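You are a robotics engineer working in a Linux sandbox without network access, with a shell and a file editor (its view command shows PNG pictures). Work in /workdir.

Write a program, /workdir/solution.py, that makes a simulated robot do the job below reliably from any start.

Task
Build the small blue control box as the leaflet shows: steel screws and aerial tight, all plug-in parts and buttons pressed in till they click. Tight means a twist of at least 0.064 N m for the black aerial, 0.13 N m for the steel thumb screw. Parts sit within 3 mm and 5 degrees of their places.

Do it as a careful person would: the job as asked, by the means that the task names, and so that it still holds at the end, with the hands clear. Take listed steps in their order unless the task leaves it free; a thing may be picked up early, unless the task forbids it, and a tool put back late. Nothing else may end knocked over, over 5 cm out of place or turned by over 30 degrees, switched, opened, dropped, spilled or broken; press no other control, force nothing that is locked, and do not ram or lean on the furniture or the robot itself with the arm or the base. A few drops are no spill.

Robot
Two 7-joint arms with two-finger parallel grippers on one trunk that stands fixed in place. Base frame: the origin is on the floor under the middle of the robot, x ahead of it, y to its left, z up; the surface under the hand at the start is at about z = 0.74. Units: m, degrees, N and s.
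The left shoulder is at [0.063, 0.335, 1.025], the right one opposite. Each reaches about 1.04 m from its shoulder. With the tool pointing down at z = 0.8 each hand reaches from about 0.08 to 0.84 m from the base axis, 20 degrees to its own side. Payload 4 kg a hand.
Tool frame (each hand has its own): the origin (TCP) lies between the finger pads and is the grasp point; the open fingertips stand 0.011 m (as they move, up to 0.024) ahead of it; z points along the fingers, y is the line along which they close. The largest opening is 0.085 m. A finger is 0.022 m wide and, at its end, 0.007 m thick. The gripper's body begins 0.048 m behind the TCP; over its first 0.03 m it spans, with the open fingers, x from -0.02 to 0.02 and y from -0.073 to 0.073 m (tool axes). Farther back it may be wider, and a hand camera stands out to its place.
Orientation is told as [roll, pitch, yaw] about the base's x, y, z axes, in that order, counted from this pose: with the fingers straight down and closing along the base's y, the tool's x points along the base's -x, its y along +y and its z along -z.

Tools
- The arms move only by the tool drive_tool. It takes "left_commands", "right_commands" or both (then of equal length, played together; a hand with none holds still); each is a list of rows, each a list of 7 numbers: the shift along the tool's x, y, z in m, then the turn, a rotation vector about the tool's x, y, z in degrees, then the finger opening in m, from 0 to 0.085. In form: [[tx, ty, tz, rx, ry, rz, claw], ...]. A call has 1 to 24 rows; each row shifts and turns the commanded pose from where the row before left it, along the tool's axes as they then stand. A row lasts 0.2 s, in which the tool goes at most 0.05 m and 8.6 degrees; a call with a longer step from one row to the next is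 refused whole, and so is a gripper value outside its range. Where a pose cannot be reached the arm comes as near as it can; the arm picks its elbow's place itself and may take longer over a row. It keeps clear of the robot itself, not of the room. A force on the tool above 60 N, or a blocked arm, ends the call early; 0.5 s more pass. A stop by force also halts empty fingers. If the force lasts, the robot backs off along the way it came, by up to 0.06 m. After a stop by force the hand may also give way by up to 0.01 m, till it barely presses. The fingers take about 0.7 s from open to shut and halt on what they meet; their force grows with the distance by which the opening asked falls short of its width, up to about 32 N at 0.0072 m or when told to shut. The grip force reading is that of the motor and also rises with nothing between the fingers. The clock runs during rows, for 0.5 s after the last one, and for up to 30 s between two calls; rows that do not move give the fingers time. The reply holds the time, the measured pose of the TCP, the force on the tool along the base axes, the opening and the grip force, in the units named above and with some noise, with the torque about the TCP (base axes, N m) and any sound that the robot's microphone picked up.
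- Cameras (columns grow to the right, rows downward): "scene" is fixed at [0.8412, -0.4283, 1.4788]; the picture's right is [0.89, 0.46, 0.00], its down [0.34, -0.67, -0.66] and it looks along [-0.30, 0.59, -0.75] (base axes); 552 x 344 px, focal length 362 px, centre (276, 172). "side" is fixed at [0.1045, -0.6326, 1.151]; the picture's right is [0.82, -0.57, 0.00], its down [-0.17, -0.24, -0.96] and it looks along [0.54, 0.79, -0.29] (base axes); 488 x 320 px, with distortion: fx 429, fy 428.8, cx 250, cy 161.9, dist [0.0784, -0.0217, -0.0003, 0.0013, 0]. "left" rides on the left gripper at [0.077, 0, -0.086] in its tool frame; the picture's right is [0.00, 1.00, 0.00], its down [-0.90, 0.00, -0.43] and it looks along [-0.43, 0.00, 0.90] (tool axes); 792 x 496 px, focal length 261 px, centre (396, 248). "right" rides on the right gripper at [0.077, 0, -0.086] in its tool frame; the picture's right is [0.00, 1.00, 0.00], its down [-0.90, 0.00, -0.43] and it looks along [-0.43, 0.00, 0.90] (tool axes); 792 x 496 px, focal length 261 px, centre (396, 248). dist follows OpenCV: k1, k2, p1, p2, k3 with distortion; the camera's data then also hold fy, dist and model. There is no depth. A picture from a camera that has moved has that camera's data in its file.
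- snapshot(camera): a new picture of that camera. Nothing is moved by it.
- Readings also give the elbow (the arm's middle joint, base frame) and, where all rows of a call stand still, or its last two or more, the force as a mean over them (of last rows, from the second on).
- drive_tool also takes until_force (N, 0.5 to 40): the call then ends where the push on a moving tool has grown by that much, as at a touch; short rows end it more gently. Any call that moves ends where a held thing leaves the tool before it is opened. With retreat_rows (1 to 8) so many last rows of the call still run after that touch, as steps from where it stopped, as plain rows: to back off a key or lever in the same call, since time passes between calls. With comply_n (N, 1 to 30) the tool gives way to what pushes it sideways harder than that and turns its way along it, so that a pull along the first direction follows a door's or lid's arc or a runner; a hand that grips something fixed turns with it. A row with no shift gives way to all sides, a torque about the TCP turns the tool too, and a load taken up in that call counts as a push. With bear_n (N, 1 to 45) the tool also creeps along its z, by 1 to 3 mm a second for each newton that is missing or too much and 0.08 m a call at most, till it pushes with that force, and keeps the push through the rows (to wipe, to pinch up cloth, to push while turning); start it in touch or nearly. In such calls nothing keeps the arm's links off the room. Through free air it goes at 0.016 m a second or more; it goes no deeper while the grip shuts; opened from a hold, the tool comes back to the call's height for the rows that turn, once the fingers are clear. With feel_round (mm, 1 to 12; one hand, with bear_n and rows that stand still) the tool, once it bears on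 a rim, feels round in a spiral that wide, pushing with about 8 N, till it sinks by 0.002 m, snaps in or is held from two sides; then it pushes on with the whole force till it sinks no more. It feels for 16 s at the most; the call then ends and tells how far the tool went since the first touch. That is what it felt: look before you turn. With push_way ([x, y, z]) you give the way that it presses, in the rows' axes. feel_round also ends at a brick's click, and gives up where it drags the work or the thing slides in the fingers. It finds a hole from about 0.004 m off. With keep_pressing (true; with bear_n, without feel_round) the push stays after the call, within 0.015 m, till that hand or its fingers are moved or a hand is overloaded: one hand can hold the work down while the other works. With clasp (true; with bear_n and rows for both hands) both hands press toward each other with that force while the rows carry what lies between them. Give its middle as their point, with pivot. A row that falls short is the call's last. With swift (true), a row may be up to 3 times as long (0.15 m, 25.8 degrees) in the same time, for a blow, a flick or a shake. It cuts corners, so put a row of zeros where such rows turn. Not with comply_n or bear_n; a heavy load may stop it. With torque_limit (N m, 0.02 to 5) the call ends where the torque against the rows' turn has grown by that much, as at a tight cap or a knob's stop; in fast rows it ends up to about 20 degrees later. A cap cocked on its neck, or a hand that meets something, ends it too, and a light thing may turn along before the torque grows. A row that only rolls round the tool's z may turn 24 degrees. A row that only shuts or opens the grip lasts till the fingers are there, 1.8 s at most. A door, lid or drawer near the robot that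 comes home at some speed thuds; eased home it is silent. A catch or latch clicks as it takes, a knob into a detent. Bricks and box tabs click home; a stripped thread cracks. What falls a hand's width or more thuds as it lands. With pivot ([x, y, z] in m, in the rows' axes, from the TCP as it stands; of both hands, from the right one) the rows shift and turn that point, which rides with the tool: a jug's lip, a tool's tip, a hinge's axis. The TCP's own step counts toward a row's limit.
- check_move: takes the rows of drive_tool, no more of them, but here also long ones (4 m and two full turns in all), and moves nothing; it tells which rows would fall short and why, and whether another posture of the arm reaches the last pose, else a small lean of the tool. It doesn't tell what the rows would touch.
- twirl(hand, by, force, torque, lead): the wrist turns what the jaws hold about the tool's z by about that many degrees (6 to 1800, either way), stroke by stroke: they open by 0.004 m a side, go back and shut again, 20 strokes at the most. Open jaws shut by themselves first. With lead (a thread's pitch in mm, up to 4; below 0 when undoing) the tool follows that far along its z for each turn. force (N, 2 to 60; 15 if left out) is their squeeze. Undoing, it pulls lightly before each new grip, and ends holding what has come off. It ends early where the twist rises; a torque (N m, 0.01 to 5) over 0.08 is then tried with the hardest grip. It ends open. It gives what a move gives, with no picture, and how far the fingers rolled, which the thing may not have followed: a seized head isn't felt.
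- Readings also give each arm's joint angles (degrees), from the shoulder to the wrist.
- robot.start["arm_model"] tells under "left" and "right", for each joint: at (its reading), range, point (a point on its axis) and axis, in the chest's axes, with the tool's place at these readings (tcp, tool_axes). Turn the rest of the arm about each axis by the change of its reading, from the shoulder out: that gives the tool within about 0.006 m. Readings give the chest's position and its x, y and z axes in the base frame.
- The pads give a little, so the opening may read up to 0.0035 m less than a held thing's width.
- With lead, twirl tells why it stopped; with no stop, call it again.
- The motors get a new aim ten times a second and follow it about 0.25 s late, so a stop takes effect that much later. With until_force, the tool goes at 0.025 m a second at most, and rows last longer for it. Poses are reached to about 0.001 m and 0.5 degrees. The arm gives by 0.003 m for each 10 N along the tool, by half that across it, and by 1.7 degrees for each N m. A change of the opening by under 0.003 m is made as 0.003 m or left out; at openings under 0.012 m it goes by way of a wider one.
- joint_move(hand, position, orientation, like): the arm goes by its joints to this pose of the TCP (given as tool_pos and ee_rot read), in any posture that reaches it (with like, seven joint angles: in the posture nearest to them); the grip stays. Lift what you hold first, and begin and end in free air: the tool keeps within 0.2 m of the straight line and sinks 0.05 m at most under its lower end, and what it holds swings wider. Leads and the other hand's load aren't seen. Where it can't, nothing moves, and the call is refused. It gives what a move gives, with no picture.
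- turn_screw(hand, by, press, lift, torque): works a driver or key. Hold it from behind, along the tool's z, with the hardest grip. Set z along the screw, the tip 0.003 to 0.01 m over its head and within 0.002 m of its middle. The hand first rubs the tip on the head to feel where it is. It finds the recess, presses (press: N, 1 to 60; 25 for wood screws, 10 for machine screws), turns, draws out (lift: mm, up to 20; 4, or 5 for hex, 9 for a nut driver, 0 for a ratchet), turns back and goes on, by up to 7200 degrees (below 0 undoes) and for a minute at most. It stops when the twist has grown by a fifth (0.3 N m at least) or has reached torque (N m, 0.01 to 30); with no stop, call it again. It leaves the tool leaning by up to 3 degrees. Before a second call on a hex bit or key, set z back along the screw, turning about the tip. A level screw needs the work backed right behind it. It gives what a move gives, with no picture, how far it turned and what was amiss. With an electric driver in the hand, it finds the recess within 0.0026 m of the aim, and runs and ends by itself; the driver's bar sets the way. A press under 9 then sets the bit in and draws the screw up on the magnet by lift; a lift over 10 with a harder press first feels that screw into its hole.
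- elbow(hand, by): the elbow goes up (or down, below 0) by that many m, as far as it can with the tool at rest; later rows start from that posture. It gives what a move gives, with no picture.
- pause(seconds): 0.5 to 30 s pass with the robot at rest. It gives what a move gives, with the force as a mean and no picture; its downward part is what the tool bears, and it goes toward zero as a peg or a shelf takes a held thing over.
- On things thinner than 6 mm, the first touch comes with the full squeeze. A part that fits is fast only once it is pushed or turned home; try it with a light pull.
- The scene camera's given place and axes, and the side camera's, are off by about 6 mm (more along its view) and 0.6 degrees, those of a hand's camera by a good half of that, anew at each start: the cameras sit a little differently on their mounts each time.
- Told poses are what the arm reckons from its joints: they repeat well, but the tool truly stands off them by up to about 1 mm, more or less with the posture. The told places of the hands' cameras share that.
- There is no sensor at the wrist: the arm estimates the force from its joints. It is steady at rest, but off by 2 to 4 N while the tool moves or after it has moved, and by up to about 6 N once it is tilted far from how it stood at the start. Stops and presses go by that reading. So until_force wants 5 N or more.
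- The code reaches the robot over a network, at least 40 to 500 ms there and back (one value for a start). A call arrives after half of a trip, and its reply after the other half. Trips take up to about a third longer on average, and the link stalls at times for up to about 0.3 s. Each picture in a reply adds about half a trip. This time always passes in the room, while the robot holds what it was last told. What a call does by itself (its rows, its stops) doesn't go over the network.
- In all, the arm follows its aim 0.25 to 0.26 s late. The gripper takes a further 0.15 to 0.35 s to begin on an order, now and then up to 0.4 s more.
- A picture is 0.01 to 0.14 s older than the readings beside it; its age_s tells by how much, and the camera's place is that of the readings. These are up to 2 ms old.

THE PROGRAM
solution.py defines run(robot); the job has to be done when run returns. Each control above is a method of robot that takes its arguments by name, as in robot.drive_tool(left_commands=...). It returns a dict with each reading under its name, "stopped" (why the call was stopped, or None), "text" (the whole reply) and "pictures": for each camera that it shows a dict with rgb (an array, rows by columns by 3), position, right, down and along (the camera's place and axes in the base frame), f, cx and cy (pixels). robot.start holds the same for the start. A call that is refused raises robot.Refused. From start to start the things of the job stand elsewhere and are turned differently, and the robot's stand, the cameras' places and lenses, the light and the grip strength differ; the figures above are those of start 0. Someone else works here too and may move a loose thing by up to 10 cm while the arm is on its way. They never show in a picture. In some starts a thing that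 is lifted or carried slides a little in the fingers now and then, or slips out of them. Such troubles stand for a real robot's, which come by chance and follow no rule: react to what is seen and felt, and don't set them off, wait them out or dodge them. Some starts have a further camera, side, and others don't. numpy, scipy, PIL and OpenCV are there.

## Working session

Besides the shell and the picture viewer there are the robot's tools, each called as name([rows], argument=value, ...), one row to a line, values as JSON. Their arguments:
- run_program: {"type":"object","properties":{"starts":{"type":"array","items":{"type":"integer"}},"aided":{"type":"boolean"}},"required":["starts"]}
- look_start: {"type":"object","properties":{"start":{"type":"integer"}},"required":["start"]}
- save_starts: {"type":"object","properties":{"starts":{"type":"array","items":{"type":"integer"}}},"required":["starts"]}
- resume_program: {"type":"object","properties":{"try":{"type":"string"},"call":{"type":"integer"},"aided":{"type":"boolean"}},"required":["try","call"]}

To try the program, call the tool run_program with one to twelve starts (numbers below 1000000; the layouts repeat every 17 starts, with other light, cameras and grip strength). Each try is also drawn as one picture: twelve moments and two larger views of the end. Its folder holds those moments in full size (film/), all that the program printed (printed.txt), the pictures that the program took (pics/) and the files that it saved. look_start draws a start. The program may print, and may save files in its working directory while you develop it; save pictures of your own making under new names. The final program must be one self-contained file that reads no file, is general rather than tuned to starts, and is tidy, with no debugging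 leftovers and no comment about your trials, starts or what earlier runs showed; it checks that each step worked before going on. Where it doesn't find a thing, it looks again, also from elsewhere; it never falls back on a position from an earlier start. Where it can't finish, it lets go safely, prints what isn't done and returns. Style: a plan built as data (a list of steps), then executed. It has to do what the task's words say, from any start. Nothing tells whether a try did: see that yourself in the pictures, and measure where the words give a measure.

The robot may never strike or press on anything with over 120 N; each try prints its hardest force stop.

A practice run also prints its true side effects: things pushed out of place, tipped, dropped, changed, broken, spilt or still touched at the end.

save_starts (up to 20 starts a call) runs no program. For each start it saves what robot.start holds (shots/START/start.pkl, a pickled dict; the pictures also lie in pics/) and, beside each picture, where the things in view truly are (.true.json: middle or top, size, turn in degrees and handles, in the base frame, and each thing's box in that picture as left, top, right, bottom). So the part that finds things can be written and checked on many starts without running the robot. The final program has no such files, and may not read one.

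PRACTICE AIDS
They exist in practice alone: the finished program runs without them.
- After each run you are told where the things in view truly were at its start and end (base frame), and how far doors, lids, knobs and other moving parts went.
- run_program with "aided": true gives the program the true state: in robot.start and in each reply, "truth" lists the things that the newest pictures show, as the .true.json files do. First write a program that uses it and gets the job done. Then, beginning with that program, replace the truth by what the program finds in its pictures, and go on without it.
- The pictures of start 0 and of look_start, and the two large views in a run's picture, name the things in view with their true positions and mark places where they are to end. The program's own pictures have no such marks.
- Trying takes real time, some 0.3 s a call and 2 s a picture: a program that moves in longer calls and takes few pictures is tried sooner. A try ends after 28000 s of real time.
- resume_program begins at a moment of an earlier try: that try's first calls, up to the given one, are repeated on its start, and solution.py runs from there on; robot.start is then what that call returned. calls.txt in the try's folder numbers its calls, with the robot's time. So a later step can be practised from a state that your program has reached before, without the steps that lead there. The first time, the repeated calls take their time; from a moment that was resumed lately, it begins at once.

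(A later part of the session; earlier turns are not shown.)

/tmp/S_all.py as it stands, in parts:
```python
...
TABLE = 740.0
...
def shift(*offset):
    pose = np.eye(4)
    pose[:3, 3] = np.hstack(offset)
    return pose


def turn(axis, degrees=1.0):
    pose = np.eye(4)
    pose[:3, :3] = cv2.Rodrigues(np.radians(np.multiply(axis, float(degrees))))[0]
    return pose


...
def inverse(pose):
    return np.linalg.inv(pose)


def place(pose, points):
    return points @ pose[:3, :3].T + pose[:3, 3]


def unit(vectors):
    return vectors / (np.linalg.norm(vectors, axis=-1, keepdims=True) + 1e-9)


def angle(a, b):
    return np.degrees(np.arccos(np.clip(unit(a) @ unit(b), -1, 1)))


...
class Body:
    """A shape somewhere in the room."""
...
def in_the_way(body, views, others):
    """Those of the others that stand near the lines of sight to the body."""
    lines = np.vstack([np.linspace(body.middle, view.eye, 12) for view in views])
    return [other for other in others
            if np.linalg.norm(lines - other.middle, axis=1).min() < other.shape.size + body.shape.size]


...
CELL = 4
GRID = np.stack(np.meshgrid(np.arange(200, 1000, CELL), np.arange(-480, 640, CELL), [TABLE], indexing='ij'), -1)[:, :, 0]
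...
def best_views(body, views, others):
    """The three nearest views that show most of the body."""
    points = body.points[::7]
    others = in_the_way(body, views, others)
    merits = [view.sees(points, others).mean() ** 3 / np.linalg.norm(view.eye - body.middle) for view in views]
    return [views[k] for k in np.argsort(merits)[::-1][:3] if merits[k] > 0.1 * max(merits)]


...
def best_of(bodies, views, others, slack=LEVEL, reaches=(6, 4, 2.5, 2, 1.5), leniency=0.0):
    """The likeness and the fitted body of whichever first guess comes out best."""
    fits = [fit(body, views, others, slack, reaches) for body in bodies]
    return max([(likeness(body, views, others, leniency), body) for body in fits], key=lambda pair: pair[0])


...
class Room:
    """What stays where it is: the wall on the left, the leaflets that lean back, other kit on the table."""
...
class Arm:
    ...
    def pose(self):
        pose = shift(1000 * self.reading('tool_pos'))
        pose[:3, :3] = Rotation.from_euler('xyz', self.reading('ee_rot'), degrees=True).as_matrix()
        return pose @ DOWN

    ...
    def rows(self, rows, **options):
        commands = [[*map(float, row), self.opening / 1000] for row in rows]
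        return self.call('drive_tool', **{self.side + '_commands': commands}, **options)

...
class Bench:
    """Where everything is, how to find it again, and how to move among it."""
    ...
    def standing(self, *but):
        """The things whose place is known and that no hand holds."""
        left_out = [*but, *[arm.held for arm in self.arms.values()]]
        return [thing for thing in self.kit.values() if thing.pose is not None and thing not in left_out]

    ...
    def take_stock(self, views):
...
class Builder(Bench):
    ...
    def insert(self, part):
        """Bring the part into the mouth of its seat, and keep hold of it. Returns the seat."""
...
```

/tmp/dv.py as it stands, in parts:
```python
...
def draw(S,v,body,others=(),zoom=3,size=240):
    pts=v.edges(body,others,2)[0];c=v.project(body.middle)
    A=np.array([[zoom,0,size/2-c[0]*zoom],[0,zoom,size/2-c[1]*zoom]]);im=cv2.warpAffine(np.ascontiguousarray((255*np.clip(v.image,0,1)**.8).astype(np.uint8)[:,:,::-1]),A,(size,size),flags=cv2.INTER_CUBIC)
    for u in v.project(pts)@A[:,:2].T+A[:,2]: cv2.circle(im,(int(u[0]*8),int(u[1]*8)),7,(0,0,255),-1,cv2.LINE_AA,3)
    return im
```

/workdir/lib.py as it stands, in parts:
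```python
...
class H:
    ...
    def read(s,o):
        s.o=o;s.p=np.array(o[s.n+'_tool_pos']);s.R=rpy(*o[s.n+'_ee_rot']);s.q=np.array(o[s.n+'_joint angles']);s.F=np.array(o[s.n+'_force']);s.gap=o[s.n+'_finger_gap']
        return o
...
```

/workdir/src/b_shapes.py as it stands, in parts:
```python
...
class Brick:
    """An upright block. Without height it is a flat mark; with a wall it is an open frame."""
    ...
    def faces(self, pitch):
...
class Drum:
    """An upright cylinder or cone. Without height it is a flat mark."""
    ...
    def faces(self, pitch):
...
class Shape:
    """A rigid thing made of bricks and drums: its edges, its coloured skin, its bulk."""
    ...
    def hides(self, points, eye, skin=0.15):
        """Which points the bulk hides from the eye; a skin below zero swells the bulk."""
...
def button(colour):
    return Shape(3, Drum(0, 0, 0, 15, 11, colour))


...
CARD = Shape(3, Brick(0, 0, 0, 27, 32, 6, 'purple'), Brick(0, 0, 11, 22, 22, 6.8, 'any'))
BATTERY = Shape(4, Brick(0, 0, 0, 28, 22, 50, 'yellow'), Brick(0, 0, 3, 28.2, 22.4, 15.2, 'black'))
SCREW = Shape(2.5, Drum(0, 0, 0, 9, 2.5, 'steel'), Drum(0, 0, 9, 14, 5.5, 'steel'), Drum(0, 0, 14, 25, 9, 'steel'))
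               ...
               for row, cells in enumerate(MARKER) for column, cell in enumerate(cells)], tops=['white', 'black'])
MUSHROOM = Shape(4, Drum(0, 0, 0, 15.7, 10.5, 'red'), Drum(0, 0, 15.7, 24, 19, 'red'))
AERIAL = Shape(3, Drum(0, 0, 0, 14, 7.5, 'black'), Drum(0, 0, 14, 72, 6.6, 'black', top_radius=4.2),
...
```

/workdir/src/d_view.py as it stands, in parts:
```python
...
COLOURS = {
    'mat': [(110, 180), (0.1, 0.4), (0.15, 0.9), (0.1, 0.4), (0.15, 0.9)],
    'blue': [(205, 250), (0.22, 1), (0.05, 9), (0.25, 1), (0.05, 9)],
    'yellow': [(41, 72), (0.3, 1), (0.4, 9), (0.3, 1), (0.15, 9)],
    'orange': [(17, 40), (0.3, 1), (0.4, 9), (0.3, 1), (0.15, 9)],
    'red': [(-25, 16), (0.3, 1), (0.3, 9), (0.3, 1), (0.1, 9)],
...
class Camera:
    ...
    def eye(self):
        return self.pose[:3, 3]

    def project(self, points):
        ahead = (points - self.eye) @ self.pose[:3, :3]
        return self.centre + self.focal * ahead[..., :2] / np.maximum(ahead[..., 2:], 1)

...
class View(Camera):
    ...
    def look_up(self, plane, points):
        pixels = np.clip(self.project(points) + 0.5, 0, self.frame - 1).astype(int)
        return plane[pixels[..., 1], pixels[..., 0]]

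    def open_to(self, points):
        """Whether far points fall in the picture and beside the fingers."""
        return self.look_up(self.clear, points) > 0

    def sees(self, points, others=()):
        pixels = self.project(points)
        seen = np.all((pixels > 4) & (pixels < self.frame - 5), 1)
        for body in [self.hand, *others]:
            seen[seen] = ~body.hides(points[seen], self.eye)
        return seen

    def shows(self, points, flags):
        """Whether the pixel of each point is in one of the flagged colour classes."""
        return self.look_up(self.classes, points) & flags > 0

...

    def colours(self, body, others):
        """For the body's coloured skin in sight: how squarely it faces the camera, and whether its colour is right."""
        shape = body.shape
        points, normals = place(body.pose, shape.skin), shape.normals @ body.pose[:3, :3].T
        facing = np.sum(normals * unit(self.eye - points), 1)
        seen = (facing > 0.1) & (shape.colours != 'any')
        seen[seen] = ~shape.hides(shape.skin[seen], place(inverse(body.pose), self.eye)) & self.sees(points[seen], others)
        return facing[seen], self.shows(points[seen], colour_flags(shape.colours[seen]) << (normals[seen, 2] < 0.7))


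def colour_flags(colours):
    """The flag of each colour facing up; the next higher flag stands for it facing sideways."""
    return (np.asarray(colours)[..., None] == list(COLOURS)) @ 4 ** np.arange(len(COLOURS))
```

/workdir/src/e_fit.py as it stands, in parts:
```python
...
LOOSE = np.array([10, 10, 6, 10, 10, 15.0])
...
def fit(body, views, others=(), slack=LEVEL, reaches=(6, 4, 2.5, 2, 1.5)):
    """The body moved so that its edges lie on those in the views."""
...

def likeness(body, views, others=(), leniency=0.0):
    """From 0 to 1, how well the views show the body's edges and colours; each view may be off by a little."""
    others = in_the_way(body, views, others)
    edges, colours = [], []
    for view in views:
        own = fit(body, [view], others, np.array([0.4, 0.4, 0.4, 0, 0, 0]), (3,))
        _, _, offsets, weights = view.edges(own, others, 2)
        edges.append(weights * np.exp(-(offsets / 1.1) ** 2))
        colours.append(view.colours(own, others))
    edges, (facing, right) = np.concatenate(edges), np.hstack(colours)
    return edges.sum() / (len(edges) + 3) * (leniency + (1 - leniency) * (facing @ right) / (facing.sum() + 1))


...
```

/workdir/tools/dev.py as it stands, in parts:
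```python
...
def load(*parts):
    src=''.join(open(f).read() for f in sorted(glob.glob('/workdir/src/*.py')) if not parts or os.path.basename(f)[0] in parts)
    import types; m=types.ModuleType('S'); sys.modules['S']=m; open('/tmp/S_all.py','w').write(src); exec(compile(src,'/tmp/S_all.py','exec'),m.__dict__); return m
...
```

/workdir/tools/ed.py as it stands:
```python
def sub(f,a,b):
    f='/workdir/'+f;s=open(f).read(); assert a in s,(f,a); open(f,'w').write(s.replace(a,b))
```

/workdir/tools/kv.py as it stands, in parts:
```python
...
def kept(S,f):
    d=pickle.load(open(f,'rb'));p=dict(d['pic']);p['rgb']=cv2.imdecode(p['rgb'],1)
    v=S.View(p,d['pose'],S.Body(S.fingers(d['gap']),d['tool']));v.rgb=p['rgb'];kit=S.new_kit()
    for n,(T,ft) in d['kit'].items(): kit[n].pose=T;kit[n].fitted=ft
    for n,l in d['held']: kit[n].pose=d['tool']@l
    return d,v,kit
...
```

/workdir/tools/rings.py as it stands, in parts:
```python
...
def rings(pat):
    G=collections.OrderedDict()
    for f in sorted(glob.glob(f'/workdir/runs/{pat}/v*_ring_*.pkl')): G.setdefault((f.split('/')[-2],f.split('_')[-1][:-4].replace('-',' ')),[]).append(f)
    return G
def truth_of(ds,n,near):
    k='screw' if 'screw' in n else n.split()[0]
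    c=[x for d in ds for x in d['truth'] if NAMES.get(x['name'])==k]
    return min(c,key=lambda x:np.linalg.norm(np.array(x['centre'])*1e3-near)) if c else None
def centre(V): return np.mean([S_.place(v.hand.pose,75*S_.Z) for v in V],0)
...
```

View /workdir/view/a.png

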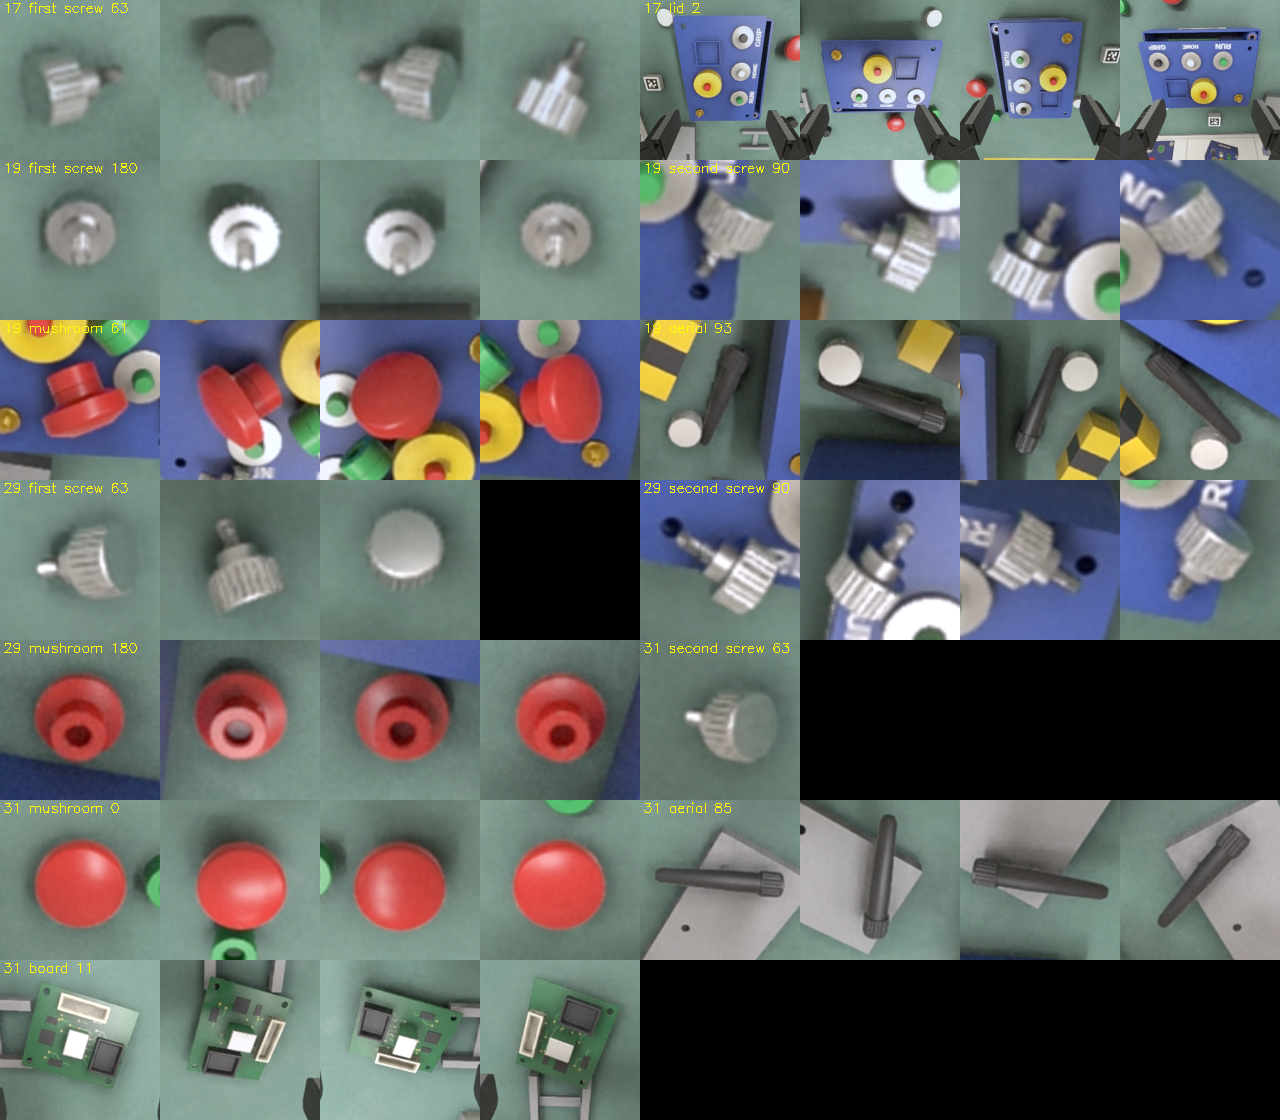

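```bash
cd /workdir && python3 - <<'EOF'
import sys; sys.path.insert(0,'tools')
from ed import sub
sub('src/d_view.py','''    def colours(self, body, others):
        """For the body's coloured skin in sight: how squarely it faces the camera, and whether its colour is right."""
        shape = body.shape
        points, normals = place(body.pose, shape.skin), shape.normals @ body.pose[:3, :3].T
        facing = np.sum(normals * unit(self.eye - points), 1)
        seen = (facing > 0.1) & (shape.colours != 'any')
        seen[seen] = ~shape.hides(shape.skin[seen], place(inverse(body.pose), self.eye)) & self.sees(points[seen], others)
        return facing[seen], self.shows(points[seen], colour_flags(shape.colours[seen]) << (normals[seen, 2] < 0.7))
''','''    def skin(self, body, others):
        """The body's skin in sight: its points, how squarely they face the camera, and their colour flags."""
        shape = body.shape
        points, normals = place(body.pose, shape.skin), shape.normals @ body.pose[:3, :3].T
        facing = np.sum(normals * unit(self.eye - points), 1)
        seen = facing > 0.1
        seen[seen] = ~shape.hides(shape.skin[seen], place(inverse(body.pose), self.eye)) & self.sees(points[seen], others)
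        flags = colour_flags(shape.colours[seen])
        return points[seen], facing[seen], flags * (normals[seen, 2] > 0.3) + 2 * flags * (normals[seen, 2] < 0.8)

    def colours(self, body, others):
        """For the body's coloured skin in sight: how squarely it faces the camera, and whether its colour is right."""
        points, facing, flags = self.skin(body, others)
        return facing[flags > 0], self.shows(points, flags)[flags > 0]

    def strange(self, bodies):
        """The colour classes of the pixels that neither the mat nor one of the bodies accounts for."""
        expected = np.zeros_like(self.classes)
        for body in bodies:
            points, _, flags = self.skin(body, [other for other in in_the_way(body, [self], bodies) if other is not body])
            radius = int(1.5 + self.focal * body.shape.pitch / np.linalg.norm(body.middle - self.eye))
            for (u, v), flag in zip(self.project(points).round().astype(int), flags):
                expected[max(v - radius, 0):v + radius + 1, max(u - radius, 0):u + radius + 1] |= flag or colour_flags('grey')
        sideways = 2 * colour_flags(list(COLOURS)).sum() * (self.classes & colour_flags('mat') > 0)
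        return np.where(self.classes & expected, 0, self.classes & ~sideways) * self.clear
''')
sub('src/b_shapes.py',"""    return Shape(3, Drum(0, 0, 0, 15, 11, colour))""","""    return Shape(3, Drum(0, 0, 0, 15, 11, colour), Drum(0, 0, 0, 0, 5.2, 'any'))""")
sub('src/b_shapes.py',"Brick(0, 0, 3, 28.2, 22.4, 15.2, 'black')","Brick(0, 0, 8, 28.2, 22.4, 15.2, 'black')")
EOF
cat > src/e_tumble.py <<'EOF'


# ---------------------------------------------------------------- finding what has fallen

CUBE_TURNS = Rotation.create_group('O')


def sightings(shape, views, planes, cells):
    """Points over these cells where the views agree on the shape's colour, the strongest first."""
    voxels = GRID[cells] + np.arange(2, 84, CELL)[:, None, None] * Z
    hits, looks = np.zeros((2, *voxels.shape[:2]))
    for view, plane in zip(views, planes):
        hits += view.look_up(plane, voxels) & colour_flags(shape.tops).sum() > 0
        looks += view.open_to(voxels)
    share = np.zeros((len(voxels), *cells.shape))
    share[:, cells] = (hits / (looks + 0.5)) ** 3
    density = ndimage.gaussian_filter(share, 1.5)
    peaks = (density == ndimage.maximum_filter(density, 9)) & (density > max(0.01, 0.05 * density.max()))
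    return voxels[peaks[:, cells]][np.argsort(-density[:, cells][peaks[:, cells]])]


def poses_about(shape, middles, attitudes):
    poses = np.tile(np.eye(4), (len(middles), 1, 1))
    poses[:, :3, :3], poses[:, :3, 3] = attitudes.as_matrix(), middles - attitudes.apply(shape.middle)
    return poses


def tumble(shape, spot, views, planes):
    """Bodies near the spot, in any attitude, that have been shaken into the patches of their colours."""
    chance = np.random.default_rng(0)
    picks = chance.permutation(np.flatnonzero(shape.colours != 'any'))[:90]
    flags = 3 * colour_flags(shape.colours[picks])

    def scores(middles, attitudes):
        matrices = attitudes.as_matrix().transpose(0, 2, 1)
        points, normals = middles[:, None] + (shape.skin[picks] - shape.middle) @ matrices, shape.normals[picks] @ matrices
        total = -(TABLE - 2 - points[..., 2]).clip(0).sum(1)
        for view, plane in zip(views, planes):
            facing = np.einsum('nij,nj->ni', normals, unit(view.eye - middles)).clip(0)
            total += np.sum(facing * ((view.look_up(plane, points) & flags > 0) - 0.5), 1)
        return total

    count = 3000
    attitudes = Rotation.concatenate([
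        Rotation.random(count // 2, chance),
        Rotation.from_rotvec(chance.uniform(0, 2 * np.pi, (count // 2, 1)) * Z) * CUBE_TURNS[chance.integers(24, size=count // 2)]])
    anchors = chance.choice(shape.skin[np.isin(shape.colours, shape.tops)], count)
    middles = spot - attitudes.apply(anchors - shape.middle) * chance.random((count, 1))
    merits = scores(middles, attitudes)
    for keep, step in [(160, 1), (120, 0.7), (80, 0.5), (60, 0.35), (40, 0.25), (20, 0.15), (10, 0.1)]:
        parents = np.repeat(np.argsort(-merits)[:keep], 16)
        noise = step * chance.normal(size=(len(parents), 6)) * (np.arange(len(parents)) % 16 > 0)[:, None]
        middles = middles[parents] + 0.2 * shape.size * noise[:, :3]
        attitudes = Rotation.from_rotvec(0.25 * noise[:, 3:]) * attitudes[parents]
        merits = scores(middles, attitudes)
        best = merits.reshape(keep, 16).argmax(1) + 16 * np.arange(keep)
        middles, attitudes, merits = middles[best], attitudes[best], merits[best]
    return [Body(shape, pose) for pose in poses_about(shape, middles, attitudes)]
EOF
cat > tools/hunt1.py <<'EOF'
import sys; sys.path.insert(0,'/workdir/tools')
from kv import *
import rings as Rg
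S=Rg.S_=load();rows=[]
for (r,n),fs in Rg.rings(sys.argv[1]).items():
    if len(sys.argv)>2 and not any(a in n for a in sys.argv[2:]): continue
    t0=time.time();K=[kept(S,f) for f in fs];V=[k[1] for k in K];c0=Rg.centre(V);x=Rg.truth_of([k[0] for k in K],n,c0);c=np.array(x['centre'])*1e3
    kit=K[0][2];p=kit[n];oth=[t for t in kit.values() if t.pose is not None and t is not p]
    P=[v.strange(oth) for v in V];t1=time.time()
    sp=S.sightings(p.shape,V,P,np.linalg.norm(S.GRID[...,:2]-c0[:2],axis=-1)<70);t2=time.time()
    res=[]
    for s in sp[:3]:
        B=S.tumble(p.shape,s,V,P);res.append(S.best_of(B,V,oth,S.LOOSE,leniency=.3))
    if not res: print(r,n,'nothing');continue
    sc,b=max(res,key=lambda a:a[0])
    print(r[-2:],n,len(V),[f'{a:.2f}' for a,_ in res],'err',(b.middle-c).round(1),'tilt %.0f'%S.angle(b.pose[:3,2],S.Z),x['tilt'],'%.1f %.1f %.1f'%(t1-t0,t2-t1,time.time()-t2),flush=True)
    z=2.6*18/max(18,p.shape.size);ims=[draw(S,v,b,oth,z,160) for v in V];rows.append(np.hstack(ims+[ims[0]*0]*(4-len(ims))))
rows+=[rows[0]*0]*(len(rows)%2)
cv2.imwrite('/workdir/view/a.png',np.vstack([np.hstack(rows[i:i+2]) for i in range(0,len(rows),2)]))
EOF
python3 tools/hunt1.py '026*'
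```

```text
17 relay 4 ['0.72'] err [-0.4  0.3  0.1] tilt 1 0 0.4 0.1 0.7
17 card 4 ['0.76'] err [-1.   0.8  0.4] tilt 1 0 0.4 0.0 0.8
17 battery 4 ['0.31', '0.32'] err [-4.4 -0.6  5.7] tilt 129 10 0.3 0.0 1.3
17 first screw 4 ['0.49', '0.03', '0.04'] err [ 1.1  0.9 -0.9] tilt 59 63 0.4 0.1 1.9
17 lid 4 ['0.12', '0.10', '0.08'] err [-20.8  -5.   19.6] tilt 57 2 0.3 0.0 5.4
19 relay 4 ['0.79'] err [-0.2 -1.1 -0.7] tilt 179 180 0.3 0.0 0.5
19 card 4 ['0.70'] err [-0.1 -0.6 -0.1] tilt 95 90 0.3 0.0 0.6
19 first screw 4 ['0.69', '0.13', '0.10'] err [-0.  -1.2  0.2] tilt 180 180 0.3 0.0 1.6
19 second screw 4 ['0.58', '0.37', '0.37'] err [-0.8 -1.6  0.4] tilt 88 90 0.4 0.0 1.9
19 tile 4 ['0.67', '0.19', '0.46'] err [ 0.2 -0.4  1.2] tilt 179 0 0.3 0.0 1.8
19 green button 4 ['0.43'] err [ 0.9 -1.3 -2. ] tilt 23 87 0.4 0.1 0.8
19 mushroom 4 ['0.66'] err [ 0.4 -2.  -0.7] tilt 62 61 0.4 0.1 1.0
19 aerial 4 ['0.69', '0.69', '0.25'] err [-0.  -0.7  0.9] tilt 93 93 0.4 0.1 3.3
29 card 4 ['0.59', '0.07', '0.07'] err [0.3 0.  0.9] tilt 95 90 0.4 0.1 2.3
29 battery 4 ['0.84', '0.84'] err [ 0.1 -0.   0.7] tilt 0 0 0.4 0.1 1.4
29 first screw 3 ['0.00', '0.05', '0.56'] err [-1.1  0.3  0.9] tilt 60 63 0.3 0.1 1.9
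29 second screw 4 ['0.44', '0.63', '0.31'] err [-20.7   7.7 -34.7] tilt 20 90 0.5 0.1 2.7
29 tile 4 ['0.69', '0.44', '0.13'] err [-0.6 -0.8  0.8] tilt 168 13 0.4 0.1 2.7
29 green button 4 ['0.40', '0.15', '0.11'] err [-0.9  0.7 -0.9] tilt 26 90 0.4 0.1 2.4
29 white button 4 ['0.43', '0.48', '0.34'] err [-18.1 -64.4   2. ] tilt 58 90 0.5 0.1 2.5
29 black button 4 ['0.76', '0.34', '0.27'] err [ 0.1 -0.1  0.4] tilt 35 37 0.3 0.1 2.2
29 mushroom 4 ['0.63'] err [0.6 0.2 3. ] tilt 179 180 0.4 0.1 1.0
31 battery 4 ['0.79', '0.79', '0.10'] err [ 0.2 -0.3  0.4] tilt 89 90 0.4 0.1 2.7
31 second screw 1 ['0.00', '0.01', '0.13'] err [44.2 -8.9 76.3] tilt 93 63 0.1 0.1 0.8
31 tile 4 ['0.82', '0.08', '0.12'] err [-0.3  0.1  0.4] tilt 177 180 0.4 0.1 2.1
31 green button 4 ['0.76', '0.07', '0.04'] err [-0.2  0.1  0.8] tilt 2 180 0.4 0.1 1.5
31 white button 4 ['0.86', '0.14'] err [0.3 0.1 1.1] tilt 1 0 0.3 0.0 1.0
31 black button 4 ['0.80', '0.04'] err [-0.2  0.1  0.2] tilt 1 180 0.3 0.0 0.9
31 mushroom 4 ['0.50'] err [-0.1 -0.7 13. ] tilt 179 0 0.4 0.1 0.6
31 aerial 4 ['0.78', '0.78', '0.16'] err [ 0.4 -0.7  0.3] tilt 84 85 0.4 0.1 2.2
31 board 4 ['0.72', '0.72', '0.28'] err [0.5 0.1 0.8] tilt 11 11 0.3 0.0 2.7
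```

```bash
cd /workdir && cat > tools/t.py <<'EOF'
import sys; sys.path.insert(0,'/workdir/tools')
from kv import *
import rings as Rg
S=Rg.S_=load();rows=[]
G=Rg.rings('026*')
for r,n,z in [('026_start19','mushroom',4.2),('026_start19','relay',6),('026_start31','battery',3.6),('026_start29','second screw',6.5)]:
    K=[kept(S,f) for f in G[r,n]];V=[k[1] for k in K];c0=Rg.centre(V);x=Rg.truth_of([k[0] for k in K],n,c0);c=np.array(x['centre'])*1e3
    kit=K[0][2];p=kit[n];oth=[t for t in kit.values() if t.pose is not None and t is not p]
    P=[v.strange(oth) for v in V];sc,b=S.best_of(S.tumble(p.shape,c,V,P),V,oth,S.LOOSE,leniency=.3);print(n,sc,x,S.place(S.inverse(b.pose),c))
    rows.append(np.hstack([draw(S,v,b,oth,z,330) for v in V]))
cv2.imwrite('/workdir/view/a.png',np.vstack(rows))
EOF
python3 tools/t.py
```

```text
mushroom 0.6669630806127187 {'name': 'red stop mushroom', 'centre': [0.677, 0.203, 0.804], 'size': [0.038, 0.038, 0.028], 'yaw': 13.0, 'tilt': 61, 'foot_top_z': [0.775, 0.832]} [-0.43 -0.28 14.1 ]
relay 0.7858552374870014 {'name': 'orange relay', 'centre': [0.568, 0.246, 0.753], 'size': [0.016, 0.022, 0.026], 'yaw': -92.0, 'tilt': 180, 'foot_top_z': [0.74, 0.766]} [-1.12 -0.14 12.31]
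battery 0.7884600905669642 {'name': 'battery pack', 'centre': [0.518, 0.163, 0.751], 'size': [0.022, 0.05, 0.028], 'yaw': 50.0, 'tilt': 90, 'foot_top_z': [0.74, 0.762]} [ 0.45  0.42 14.2 ]
second screw 0.5608748897838607 {'name': 'steel thumb screw', 'centre': [0.699, 0.123, 0.797], 'size': [0.018, 0.018, 0.025], 'yaw': 55.0, 'tilt': 90, 'foot_top_z': [0.784, 0.81]} [-0.03  1.02 11.94]
```

View /workdir/view/a.png

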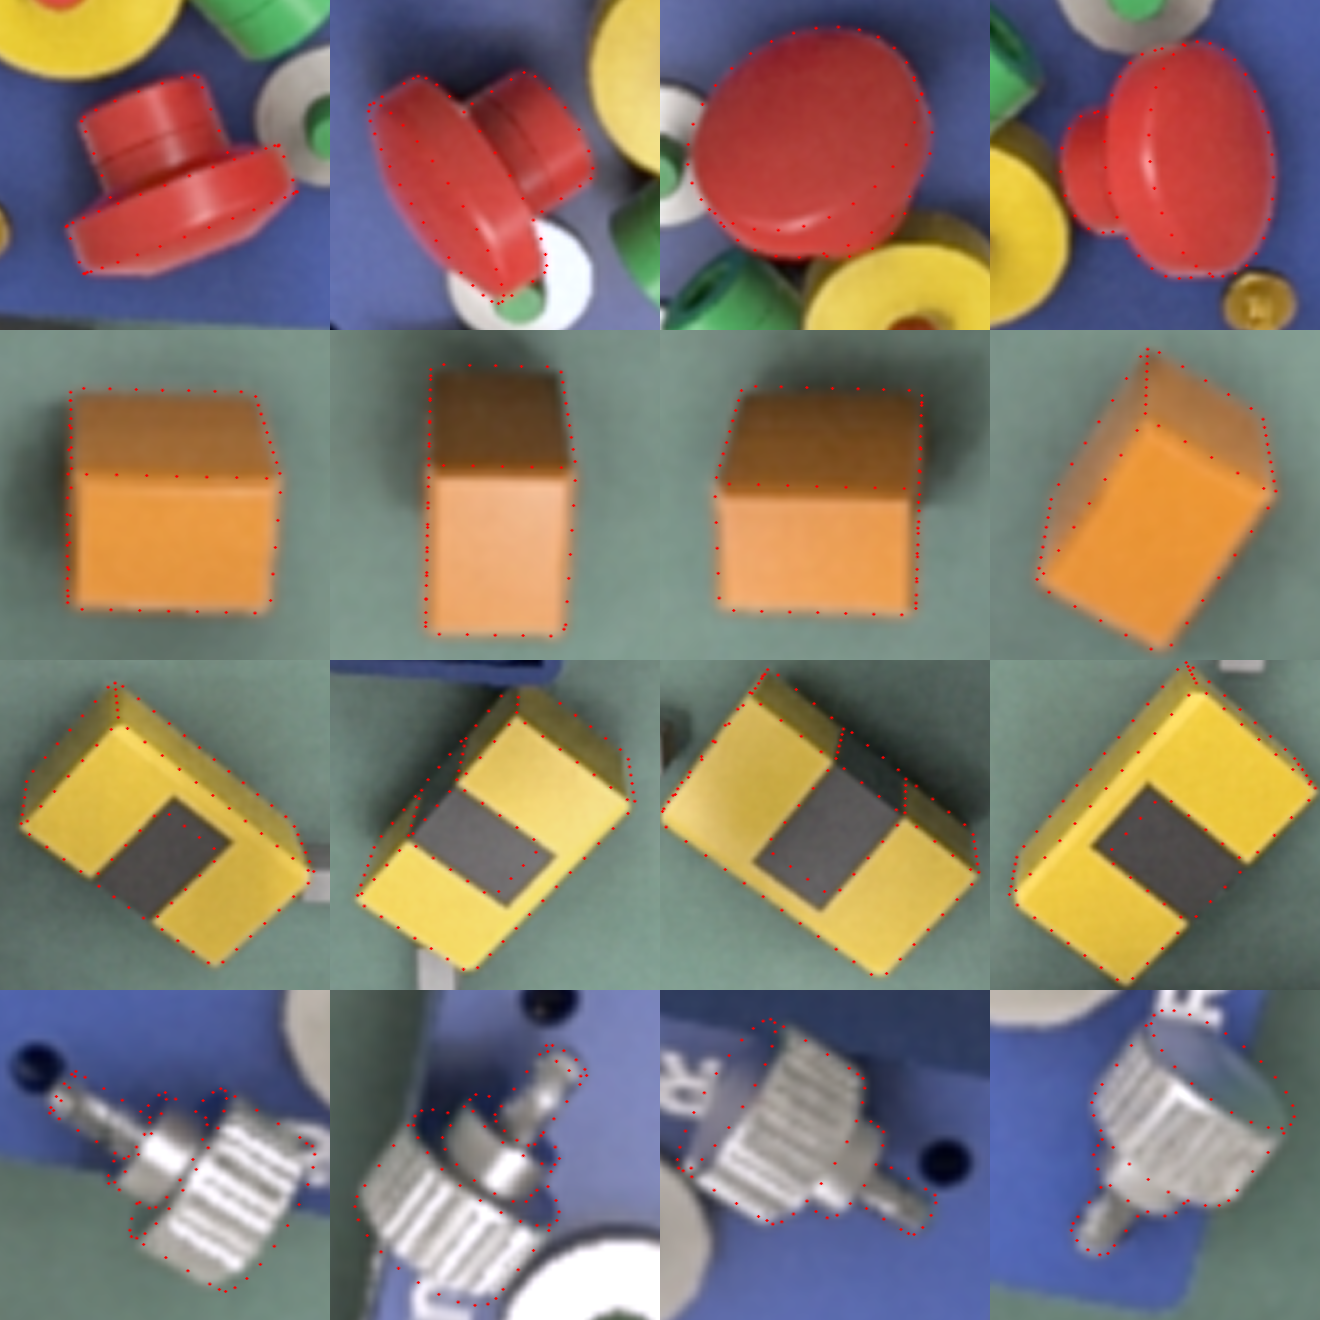

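```bash
cd /workdir && python3 - <<'EOF'
import sys; sys.path.insert(0,'tools')
from ed import sub
sub('src/b_shapes.py',"Brick(0, 0, 8, 28.2, 22.4, 15.2, 'black')","Brick(0, 0, 5.5, 28.2, 22.4, 15.2, 'black')")
sub('src/b_shapes.py',"MUSHROOM = Shape(4, Drum(0, 0, 0, 15.7, 10.5, 'red'), Drum(0, 0, 15.7, 24, 19, 'red'))",
"MUSHROOM = Shape(4, Drum(0, 0, 0, 15.7, 10.5, 'red'), Drum(0, 0, 15.7, 23.7, 19, 'red'), Drum(0, 0, 0, 0, 5.2, 'any'))")
sub('src/e_fit.py','''def likeness(body, views, others=(), leniency=0.0):
    """From 0 to 1, how well the views show the body's edges and colours; each view may be off by a little."""
    others''','''def compare(body, views, others):
    """How well each edge point is met, and each skin point's weight and match. A view may be off by a little."""
    others''')
sub('src/e_fit.py','''    edges, (facing, right) = np.concatenate(edges), np.hstack(colours)
    return edges.sum() / (len(edges) + 3) * (leniency + (1 - leniency) * (facing @ right) / (facing.sum() + 1))
''','''    return np.concatenate(edges), *np.hstack(colours)


def likeness(body, views, others=(), leniency=0.0):
    """From 0 to 1, how well the views show the body's edges and colours."""
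    edges, facing, right = compare(body, views, others)
    return edges.sum() / (len(edges) + 3) * (leniency + (1 - leniency) * (facing @ right) / (facing.sum() + 1))


def evidence(body, views, others):
    """What speaks for the body less what speaks against it, so that a hidden body gains nothing."""
    edges, facing, right = compare(body, views, others)
    return (np.mean(edges - 0.35) * len(edges) / len(body.shape.edge_points)
            + 2 * facing @ (right - 0.7) / len(body.shape.skin)) / len(views) if len(edges) else 0.0
''')
sub('src/e_tumble.py','''            total += np.sum(facing * ((view.look_up(plane, points) & flags > 0) - 0.5), 1)
''','''            total += np.sum(facing * (1.0 * (view.look_up(plane, points) & flags > 0) + 2 * view.shows(points, flags) - 2), 1)
''')
open('src/e_tumble.py','a').write('''

def turned_over(body):
    """The body laid on each of its other faces."""
    turns = CUBE_TURNS.as_matrix()
    if body.shape.round:
        turns = turns[np.unique(turns[:, :, 2].round(), axis=0, return_index=True)[1]]
    attitudes = Rotation.from_matrix(body.pose[:3, :3] @ turns)
    return [Body(body.shape, pose) for pose in poses_about(body.shape, np.tile(body.middle, (len(turns), 1)), attitudes)]


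def best_attitude(guesses, views, others, upright):
    """The evidence and the fitted body of the best guess, whichever way up; in doubt its axis is nearest to upright."""
    def best(bodies):
        fits = [fit(body, views, others, LOOSE, (6, 4, 3, 2.5, 2, 1.5)) for body in bodies]
        return max([(evidence(body, views, others) + 0.005 * body.pose[:3, 2] @ upright, body) for body in fits],
                   key=lambda pair: pair[0])

    return best(turned_over(best(guesses)[1]))
''')
EOF
python3 - <<'EOF'
s=open('/workdir/tools/hunt1.py').read()
s=s.replace("res.append(S.best_of(B,V,oth,S.LOOSE,leniency=.3))","res.append(S.best_attitude(B,V,oth,S.Z))")
s=s.replace("x['tilt'],'%.1f","x['tilt'],'like %.2f'%S.likeness(b,V,oth),'flip %.3f'%(sc-S.evidence(S.fit(S.Body(b.shape,b.pose@S.shift(b.shape.middle)@S.turn(S.X,180)@S.shift(-b.shape.middle)),V,oth,S.LOOSE),V,oth)),'%.1f")
s=s.replace("oth=[t for t in kit.values() if t.pose is not None and t is not p]","oth=[t for t in kit.values() if t.pose is not None and t is not p]+DONE.setdefault(r,[])").replace("rows=[]","rows=[];DONE={}")
s=s.replace("    z=2.6","    if np.linalg.norm(b.middle-c)<5: DONE[r].append(b)\n    z=2.6")
open('/workdir/tools/hunt1.py','w').write(s)
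EOF
(python3 tools/hunt1.py '026_start[12][79]' > /tmp/h1.txt &  python3 tools/hunt1.py '026_start31' > /tmp/h2.txt; wait); cat /tmp/h1.txt /tmp/h2.txt
```

```text
17 relay 4 ['0.39'] err [-0.4  0.3  0.1] tilt 1 0 like 0.66 flip 0.005 0.4 0.1 1.7
17 card 4 ['0.33'] err [-1.   0.8  0.4] tilt 1 0 like 0.78 flip 0.069 0.4 0.1 3.2
17 battery 4 ['0.36', '0.36'] err [0.  0.4 0.1] tilt 10 10 like 0.74 flip 0.123 0.5 0.1 4.6
17 first screw 4 ['0.23', '-0.08', '-0.13'] err [ 1.2  1.  -1. ] tilt 59 63 like 0.49 flip 0.126 0.3 0.0 2.9
17 lid 4 ['-0.02', '0.38', '0.38'] err [-0.4  0.3 -0.4] tilt 2 2 like 0.71 flip 0.404 0.4 0.1 20.2
19 relay 4 ['0.46'] err [-0.2 -1.1 -0.7] tilt 1 180 like 0.78 flip 0.007 0.4 0.1 2.2
19 card 4 ['0.30'] err [-0.1 -0.6 -0.1] tilt 95 90 like 0.64 flip 0.200 0.4 0.1 2.1
19 first screw 4 ['0.18', '-0.02', '-0.03'] err [-0.9 -3.7  0.7] tilt 150 180 like 0.41 flip 0.179 0.4 0.1 3.7
19 second screw 4 ['0.31', '0.02', '0.19'] err [-0.8 -1.7  0.4] tilt 88 90 like 0.55 flip 0.403 0.4 0.1 4.3
19 tile 4 ['0.50', '-0.05', '0.01'] err [ 0.2 -0.5  1.2] tilt 0 0 like 0.81 flip 0.252 0.5 0.0 6.2
19 green button 4 ['0.42'] err [ 0.3 -0.   0.2] tilt 87 87 like 0.65 flip 0.036 0.5 0.1 1.3
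19 mushroom 4 ['0.31'] err [ 0.5 -2.1 -0.8] tilt 62 61 like 0.66 flip 0.381 0.4 0.0 1.4
19 aerial 4 ['0.60', '0.61', '0.16'] err [ 0.  -0.6  0.9] tilt 93 93 like 0.69 flip 0.241 0.5 0.1 4.5
29 card 4 ['0.24', '-0.12', '-0.10'] err [0.2 0.1 0.8] tilt 88 90 like 0.51 flip 0.094 0.3 0.0 6.1
29 battery 4 ['0.47', '0.47'] err [ 0.1 -0.   0.7] tilt 0 0 like 0.87 flip 0.143 0.4 0.1 3.7
29 first screw 3 ['-0.09', '0.01', '0.25'] err [-1.1  0.2  1. ] tilt 60 63 like 0.53 flip 0.109 0.4 0.1 3.2
29 second screw 4 ['0.31', '0.03', '0.10'] err [-0.7 -0.   1. ] tilt 89 90 like 0.54 flip 0.372 0.4 0.1 4.5
29 tile 4 ['0.52', '0.02', '-0.02'] err [-0.6 -0.8  0.9] tilt 12 13 like 0.85 flip 0.270 0.4 0.1 6.8
29 green button 4 ['0.41', '-0.13', '-0.13'] err [-0.5 -0.2  0.8] tilt 90 90 like 0.59 flip 0.030 0.4 0.1 4.0
29 white button 4 ['0.56', '0.05'] err [ 0.5 -0.5  0.3] tilt 90 90 like 0.82 flip 0.064 0.4 0.1 2.9
29 black button 4 ['0.47', '0.00', '-0.03'] err [ 0.1 -0.2  0.5] tilt 37 37 like 0.72 flip 0.082 0.4 0.0 3.1
29 mushroom 4 ['0.38'] err [0.5 0.1 2.9] tilt 179 180 like 0.63 flip 0.080 0.4 0.1 1.5
31 battery 4 ['0.47', '0.47', '-0.20'] err [ 0.2 -0.4  0.5] tilt 89 90 like 0.81 flip 0.097 0.5 0.1 8.3
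31 second screw 1 ['-0.08', '-0.05', '0.01'] err [ 56.5 -13.8  75.7] tilt 138 63 like 0.19 flip 0.059 0.1 0.1 1.3
31 tile 4 ['0.40', '-0.02', '-0.05'] err [-0.3  0.1  0.4] tilt 178 180 like 0.82 flip 0.157 0.4 0.1 6.6
31 green button 4 ['0.53', '-0.27', '-0.35'] err [-0.2  0.1  0.6] tilt 177 180 like 0.76 flip 0.040 0.5 0.1 4.1
31 white button 4 ['0.57'] err [0.3 0.1 1.1] tilt 1 0 like 0.84 flip 0.114 0.3 0.0 1.0
31 black button 4 ['0.53', '-0.06'] err [-0.1  0.1 -0. ] tilt 178 180 like 0.76 flip 0.007 0.4 0.1 1.9
31 mushroom 4 ['0.28'] err [-0.2 -0.9  1.2] tilt 3 0 like 0.58 flip 0.054 0.3 0.1 1.1
31 aerial 4 ['0.80', '0.80', '-0.02'] err [ 0.4 -0.7  0.3] tilt 84 85 like 0.77 flip 0.612 0.3 0.0 3.4
31 board 4 ['0.43', '0.43', '0.43'] err [0.6 0.1 0.8] tilt 11 11 like 0.69 flip 0.507 0.3 0.1 10.2
```

```bash
cd /workdir && cat > tools/t.py <<'EOF'
import sys; sys.path.insert(0,'/workdir/tools')
from kv import *
import rings as Rg
S=Rg.S_=load();rows=[]
G=Rg.rings('026*')
for r,n in [('026_start19','green button'),('026_start29','green button'),('026_start29','white button'),('026_start31','green button'),('026_start31','black button'),('026_start29','mushroom')]:
    K=[kept(S,f) for f in G[r,n]];V=[k[1] for k in K];c0=Rg.centre(V);x=Rg.truth_of([k[0] for k in K],n,c0);c=np.array(x['centre'])*1e3
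    kit=K[0][2];p=kit[n];oth=[t for t in kit.values() if t.pose is not None and t is not p]
    P=[v.strange(oth) for v in V];sc,b=S.best_attitude(S.tumble(p.shape,c,V,P),V,oth,S.Z)
    out=[]
    for rad in(4.4,4.8,5.2,5.6,6,6.4):
        sh=S.Shape(3,S.Drum(0,0,0,15,11,n.split()[0].replace('mushroom','red')),S.Drum(0,0,0,0,rad,'any')) if 'button' in n else S.Shape(4,S.Drum(0, 0, 0, 15.7, 10.5, 'red'), S.Drum(0, 0, 15.7, 23.7, 19, 'red'), S.Drum(0, 0, 0, 0, rad, 'any'))
        out.append(S.evidence(S.Body(sh,b.pose),V,oth))
    print(r,n,np.round(out,3).tolist())
EOF
python3 tools/t.py
cat > tools/hunt2.py <<'EOF'
import sys; sys.path.insert(0,'/workdir/tools')
from kv import *
import rings as Rg
S=Rg.S_=load()
for r in sys.argv[1:]:
    fs=sorted(glob.glob(f'/workdir/runs/{r}/v*_survey*.pkl'));k=max(f[-5] for f in fs);K=[kept(S,f) for f in fs if f[-5]==k];V=[k[1] for k in K]
    class R: pass
    R.start=pickle.load(open(f"shots/{r.split('start')[1]}/start.pkl",'rb'));b=S.Bench(R);b.room=S.Room.__new__(S.Room);b.room.__dict__=pickle.load(open(f'runs/{r}/bench1.pkl','rb'))[0]
    for n,t in K[0][2].items(): b.kit[n].pose=t.pose;b.kit[n].fitted=t.fitted
    try: b.take_stock(V)
    except S.Lost as e: print(e)
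    for (_,n),ff in Rg.rings(r).items():
        KK=[kept(S,f) for f in ff];x=Rg.truth_of([k[0] for k in K]+[k[0] for k in KK],n,Rg.centre([k[1] for k in KK]));c=np.array(x['centre'])*1e3
        p=b.kit[n];oth=b.standing(p);t0=time.time();P=[v.strange(oth) for v in V];sp=S.sightings(p.shape,V,P,b.table);t1=time.time()
        d=np.linalg.norm(sp-c,axis=1);ev=[]
        for s in sp[:10]:
            vs=S.best_views(S.Body(p.shape,S.shift(s-p.shape.middle)),V,oth)
            if not vs: ev.append(-1);continue
            B=S.tumble(p.shape,s,vs,[P[V.index(v)] for v in vs]);ev.append(max(S.evidence(S.fit(q,vs,oth,S.LOOSE),vs,oth) for q in B[:4]))
        print(r[-2:],n,x['tilt'],'upright',None if p.pose is None else round(np.linalg.norm(p.middle-c)),len(sp),'true ranks',np.flatnonzero(d<p.shape.size+5),np.round(ev,2),'%.1f %.1f'%(t1-t0,time.time()-t1),flush=True)
EOF
(python3 tools/hunt2.py 026_start19 026_start17 > /tmp/h1.txt 2>&1 &  python3 tools/hunt2.py 026_start29 026_start31 > /tmp/h2.txt 2>&1; wait); cat /tmp/h1.txt /tmp/h2.txt
```

```text
026_start19 green button [0.41, 0.414, 0.413, 0.43, 0.424, 0.418]
026_start29 green button [0.39, 0.403, 0.407, 0.42, 0.419, 0.419]
026_start29 white button [0.536, 0.544, 0.55, 0.562, 0.56, 0.555]
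026_start31 green button [0.501, 0.531, 0.534, 0.519, 0.512, 0.489]
026_start31 black button [0.509, 0.526, 0.541, 0.523, 0.494, 0.455]
026_start29 mushroom [0.363, 0.379, 0.387, 0.381, 0.373, 0.347]
19 relay 180 upright 1 3 true ranks [0] [ 0.41  0.   -0.12] 1.6 1.4
19 card 90 upright None 2 true ranks [0] [0.33 0.01] 1.8 0.9
19 first screw 180 upright 768 145 true ranks [89] [-0.18 -0.08 -0.04  0.01 -0.03 -0.18 -0.18 -0.18 -0.18 -0.18] 1.7 4.6
19 second screw 90 upright None 146 true ranks [83] [-0.18 -0.08 -0.04  0.01 -0.03 -0.18 -0.18 -0.18 -0.18 -0.18] 1.9 4.8
19 tile 0 upright None 100 true ranks [29] [ 0.26  0.04  0.11  0.13  0.09  0.08  0.47  0.14 -0.    0.18] 1.8 4.9
19 green button 87 upright None 4 true ranks [0] [ 0.18 -0.   -0.4  -0.2 ] 1.5 1.7
19 mushroom 61 upright None 1 true ranks [0] [0.34] 1.5 0.6
19 aerial 93 upright None 107 true ranks [4] [ 0.04  0.07  0.06 -0.08  0.62 -0.09  0.12  0.24  0.06 -0.05] 1.8 5.6
the box is not to be seen
17 relay 0 upright None 3 true ranks [] [ 0.02 -0.19 -0.22] 1.6 1.7
17 card 0 upright None 0 true ranks [] [] 1.5 0.0
17 battery 10 upright None 22 true ranks [] [ 0.02  0.23 -0.09  0.17  0.02  0.02 -0.09 -0.   -0.15 -0.21] 1.2 4.4
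17 first screw 63 upright None 59 true ranks [36] [-0.08 -0.02 -0.16 -0.14 -0.16 -0.17 -0.17 -0.08  0.14  0.07] 1.1 4.4
17 lid 2 upright None 19 true ranks [ 0  1  2  3  4  5  6  7  8  9 10 11] [ 0.29  0.13  0.17 -0.02  0.03 -0.05  0.21 -0.11 -0.11  0.25] 1.1 8.4
29 card 90 upright None 1 true ranks [0] [0.32] 2.0 0.6
29 battery 0 upright 1 25 true ranks [0 8] [ 0.47  0.18  0.21  0.03  0.   -0.04  0.   -0.08  0.47 -0.06] 1.8 5.6
29 first screw 63 upright None 75 true ranks [39] [-0.09  0.01 -0.1  -0.07 -0.02  0.02  0.07 -0.12 -0.13  0.01] 1.9 6.0
29 second screw 90 upright None 75 true ranks [34] [-0.09  0.01 -0.1  -0.07 -0.02  0.02  0.07 -0.12 -0.13  0.01] 1.9 4.9
29 tile 13 upright None 91 true ranks [8] [ 0.   -0.07  0.06  0.09  0.17  0.23  0.15 -0.05  0.25  0.15] 1.8 4.5
29 green button 90 upright None 13 true ranks [0] [ 0.49 -0.18 -0.19 -0.28 -0.42 -0.34 -0.08  0.08 -0.36  0.01] 1.9 4.6
29 white button 90 upright None 49 true ranks [12] [ 0.08  0.04  0.1  -0.1   0.1   0.07  0.15  0.11  0.04  0.09] 2.0 4.2
29 black button 37 upright None 85 true ranks [21] [0.18 0.14 0.15 0.02 0.09 0.06 0.07 0.04 0.06 0.18] 1.6 4.7
29 mushroom 180 upright None 4 true ranks [0] [ 0.32 -0.16 -0.19  0.01] 1.9 2.0
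31 battery 90 upright None 14 true ranks [0 4] [ 0.33  0.18 -0.11  0.01  0.43  0.17 -0.18 -0.05 -0.3  -0.19] 1.7 5.7
31 second screw 63 upright None 99 true ranks [] [-0.11 -0.18  0.04 -0.03 -0.18 -0.18 -0.16 -0.   -0.1  -0.09] 1.7 5.3
31 tile 180 upright 1 78 true ranks [0] [ 0.4   0.17  0.08  0.07  0.07 -0.09  0.09 -0.04  0.06  0.02] 2.1 6.2
31 green button 180 upright 1 10 true ranks [0] [ 0.51 -0.09 -0.06 -0.39 -0.4  -0.33 -0.42 -0.11 -0.36 -0.44] 2.1 3.2
31 white button 0 upright 1 40 true ranks [8] [ 0.05  0.07 -0.1  -0.15  0.11 -0.1  -0.09  0.1   0.62  0.02] 1.4 3.9
31 black button 180 upright 1 88 true ranks [2] [ 0.14  0.05  0.45  0.13  0.05 -0.    0.1   0.03  0.05  0.11] 1.4 3.4
31 mushroom 0 upright 2 1 true ranks [0] [0.25] 1.6 0.5
31 aerial 85 upright None 87 true ranks [ 6 25 35] [-0.05 -0.12  0.16 -0.1   0.13 -0.08  0.07 -0.11  0.18 -0.16] 1.5 3.6
31 board 11 upright 1 109 true ranks [0 1 2 9] [ 0.45  0.45  0.45  0.15 -0.11 -0.05  0.07 -0.08 -0.03 -0.  ] 1.6 6.5
```

```bash
cd /workdir && cat > tools/t.py <<'EOF'
import sys; sys.path.insert(0,'/workdir/tools')
from kv import *
S=load();ims=[]
for r in ['026_start19','025_start17','025_start26','025_start31']:
    fs=sorted(glob.glob(f'/workdir/runs/{r}/v*_survey1.pkl'));V=[kept(S,f)[1] for f in fs]
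    G=S.GRID;acc=np.zeros(G.shape);w=np.zeros(G.shape[:2])
    for v in V:
        k=v.open_to(G)/np.linalg.norm(G-v.eye,axis=-1)**8*1e20;acc+=v.look_up(v.image,G)*k[...,None];w+=k
    im=(255*np.clip(acc/(w[...,None]+1e-12),0,1)**.8).astype(np.uint8)
    y=np.any([v.open_to(G)&v.shows(G,S.colour_flags('yellow')) for v in V],0);cnt=S.ndimage.maximum_filter(y,(1,3)).sum(0);print(r,G[0,cnt.argmax(),1],np.sort(cnt)[::-1][:14])
    ims.append(cv2.resize(im[::-1,::-1,::-1],None,fx=2.4,fy=2.4))
cv2.imwrite('view/a.png',np.vstack([np.hstack(ims[:2]),np.hstack(ims[2:])]))
print(pickle.load(open('runs/026_start19/bench2.pkl','rb'))[1]['first screw'][:3,3])
EOF
python3 tools/t.py
```

```text
026_start19 -160.0 [119 119 119 118 118 118 115  17  17  17  17  17  17  16]
025_start17 -252.0 [131 131 131 131 130 130 114  39  39  26  24  24  23  22]
025_start26 -264.0 [130 130 130 130 125 120 113  56  21  21  20  18  18  18]
025_start31 -156.0 [73 73 71 68 66 66 65 63 22 21 20 19 18 17]
[ 543.43 -386.52  740.  ]
```

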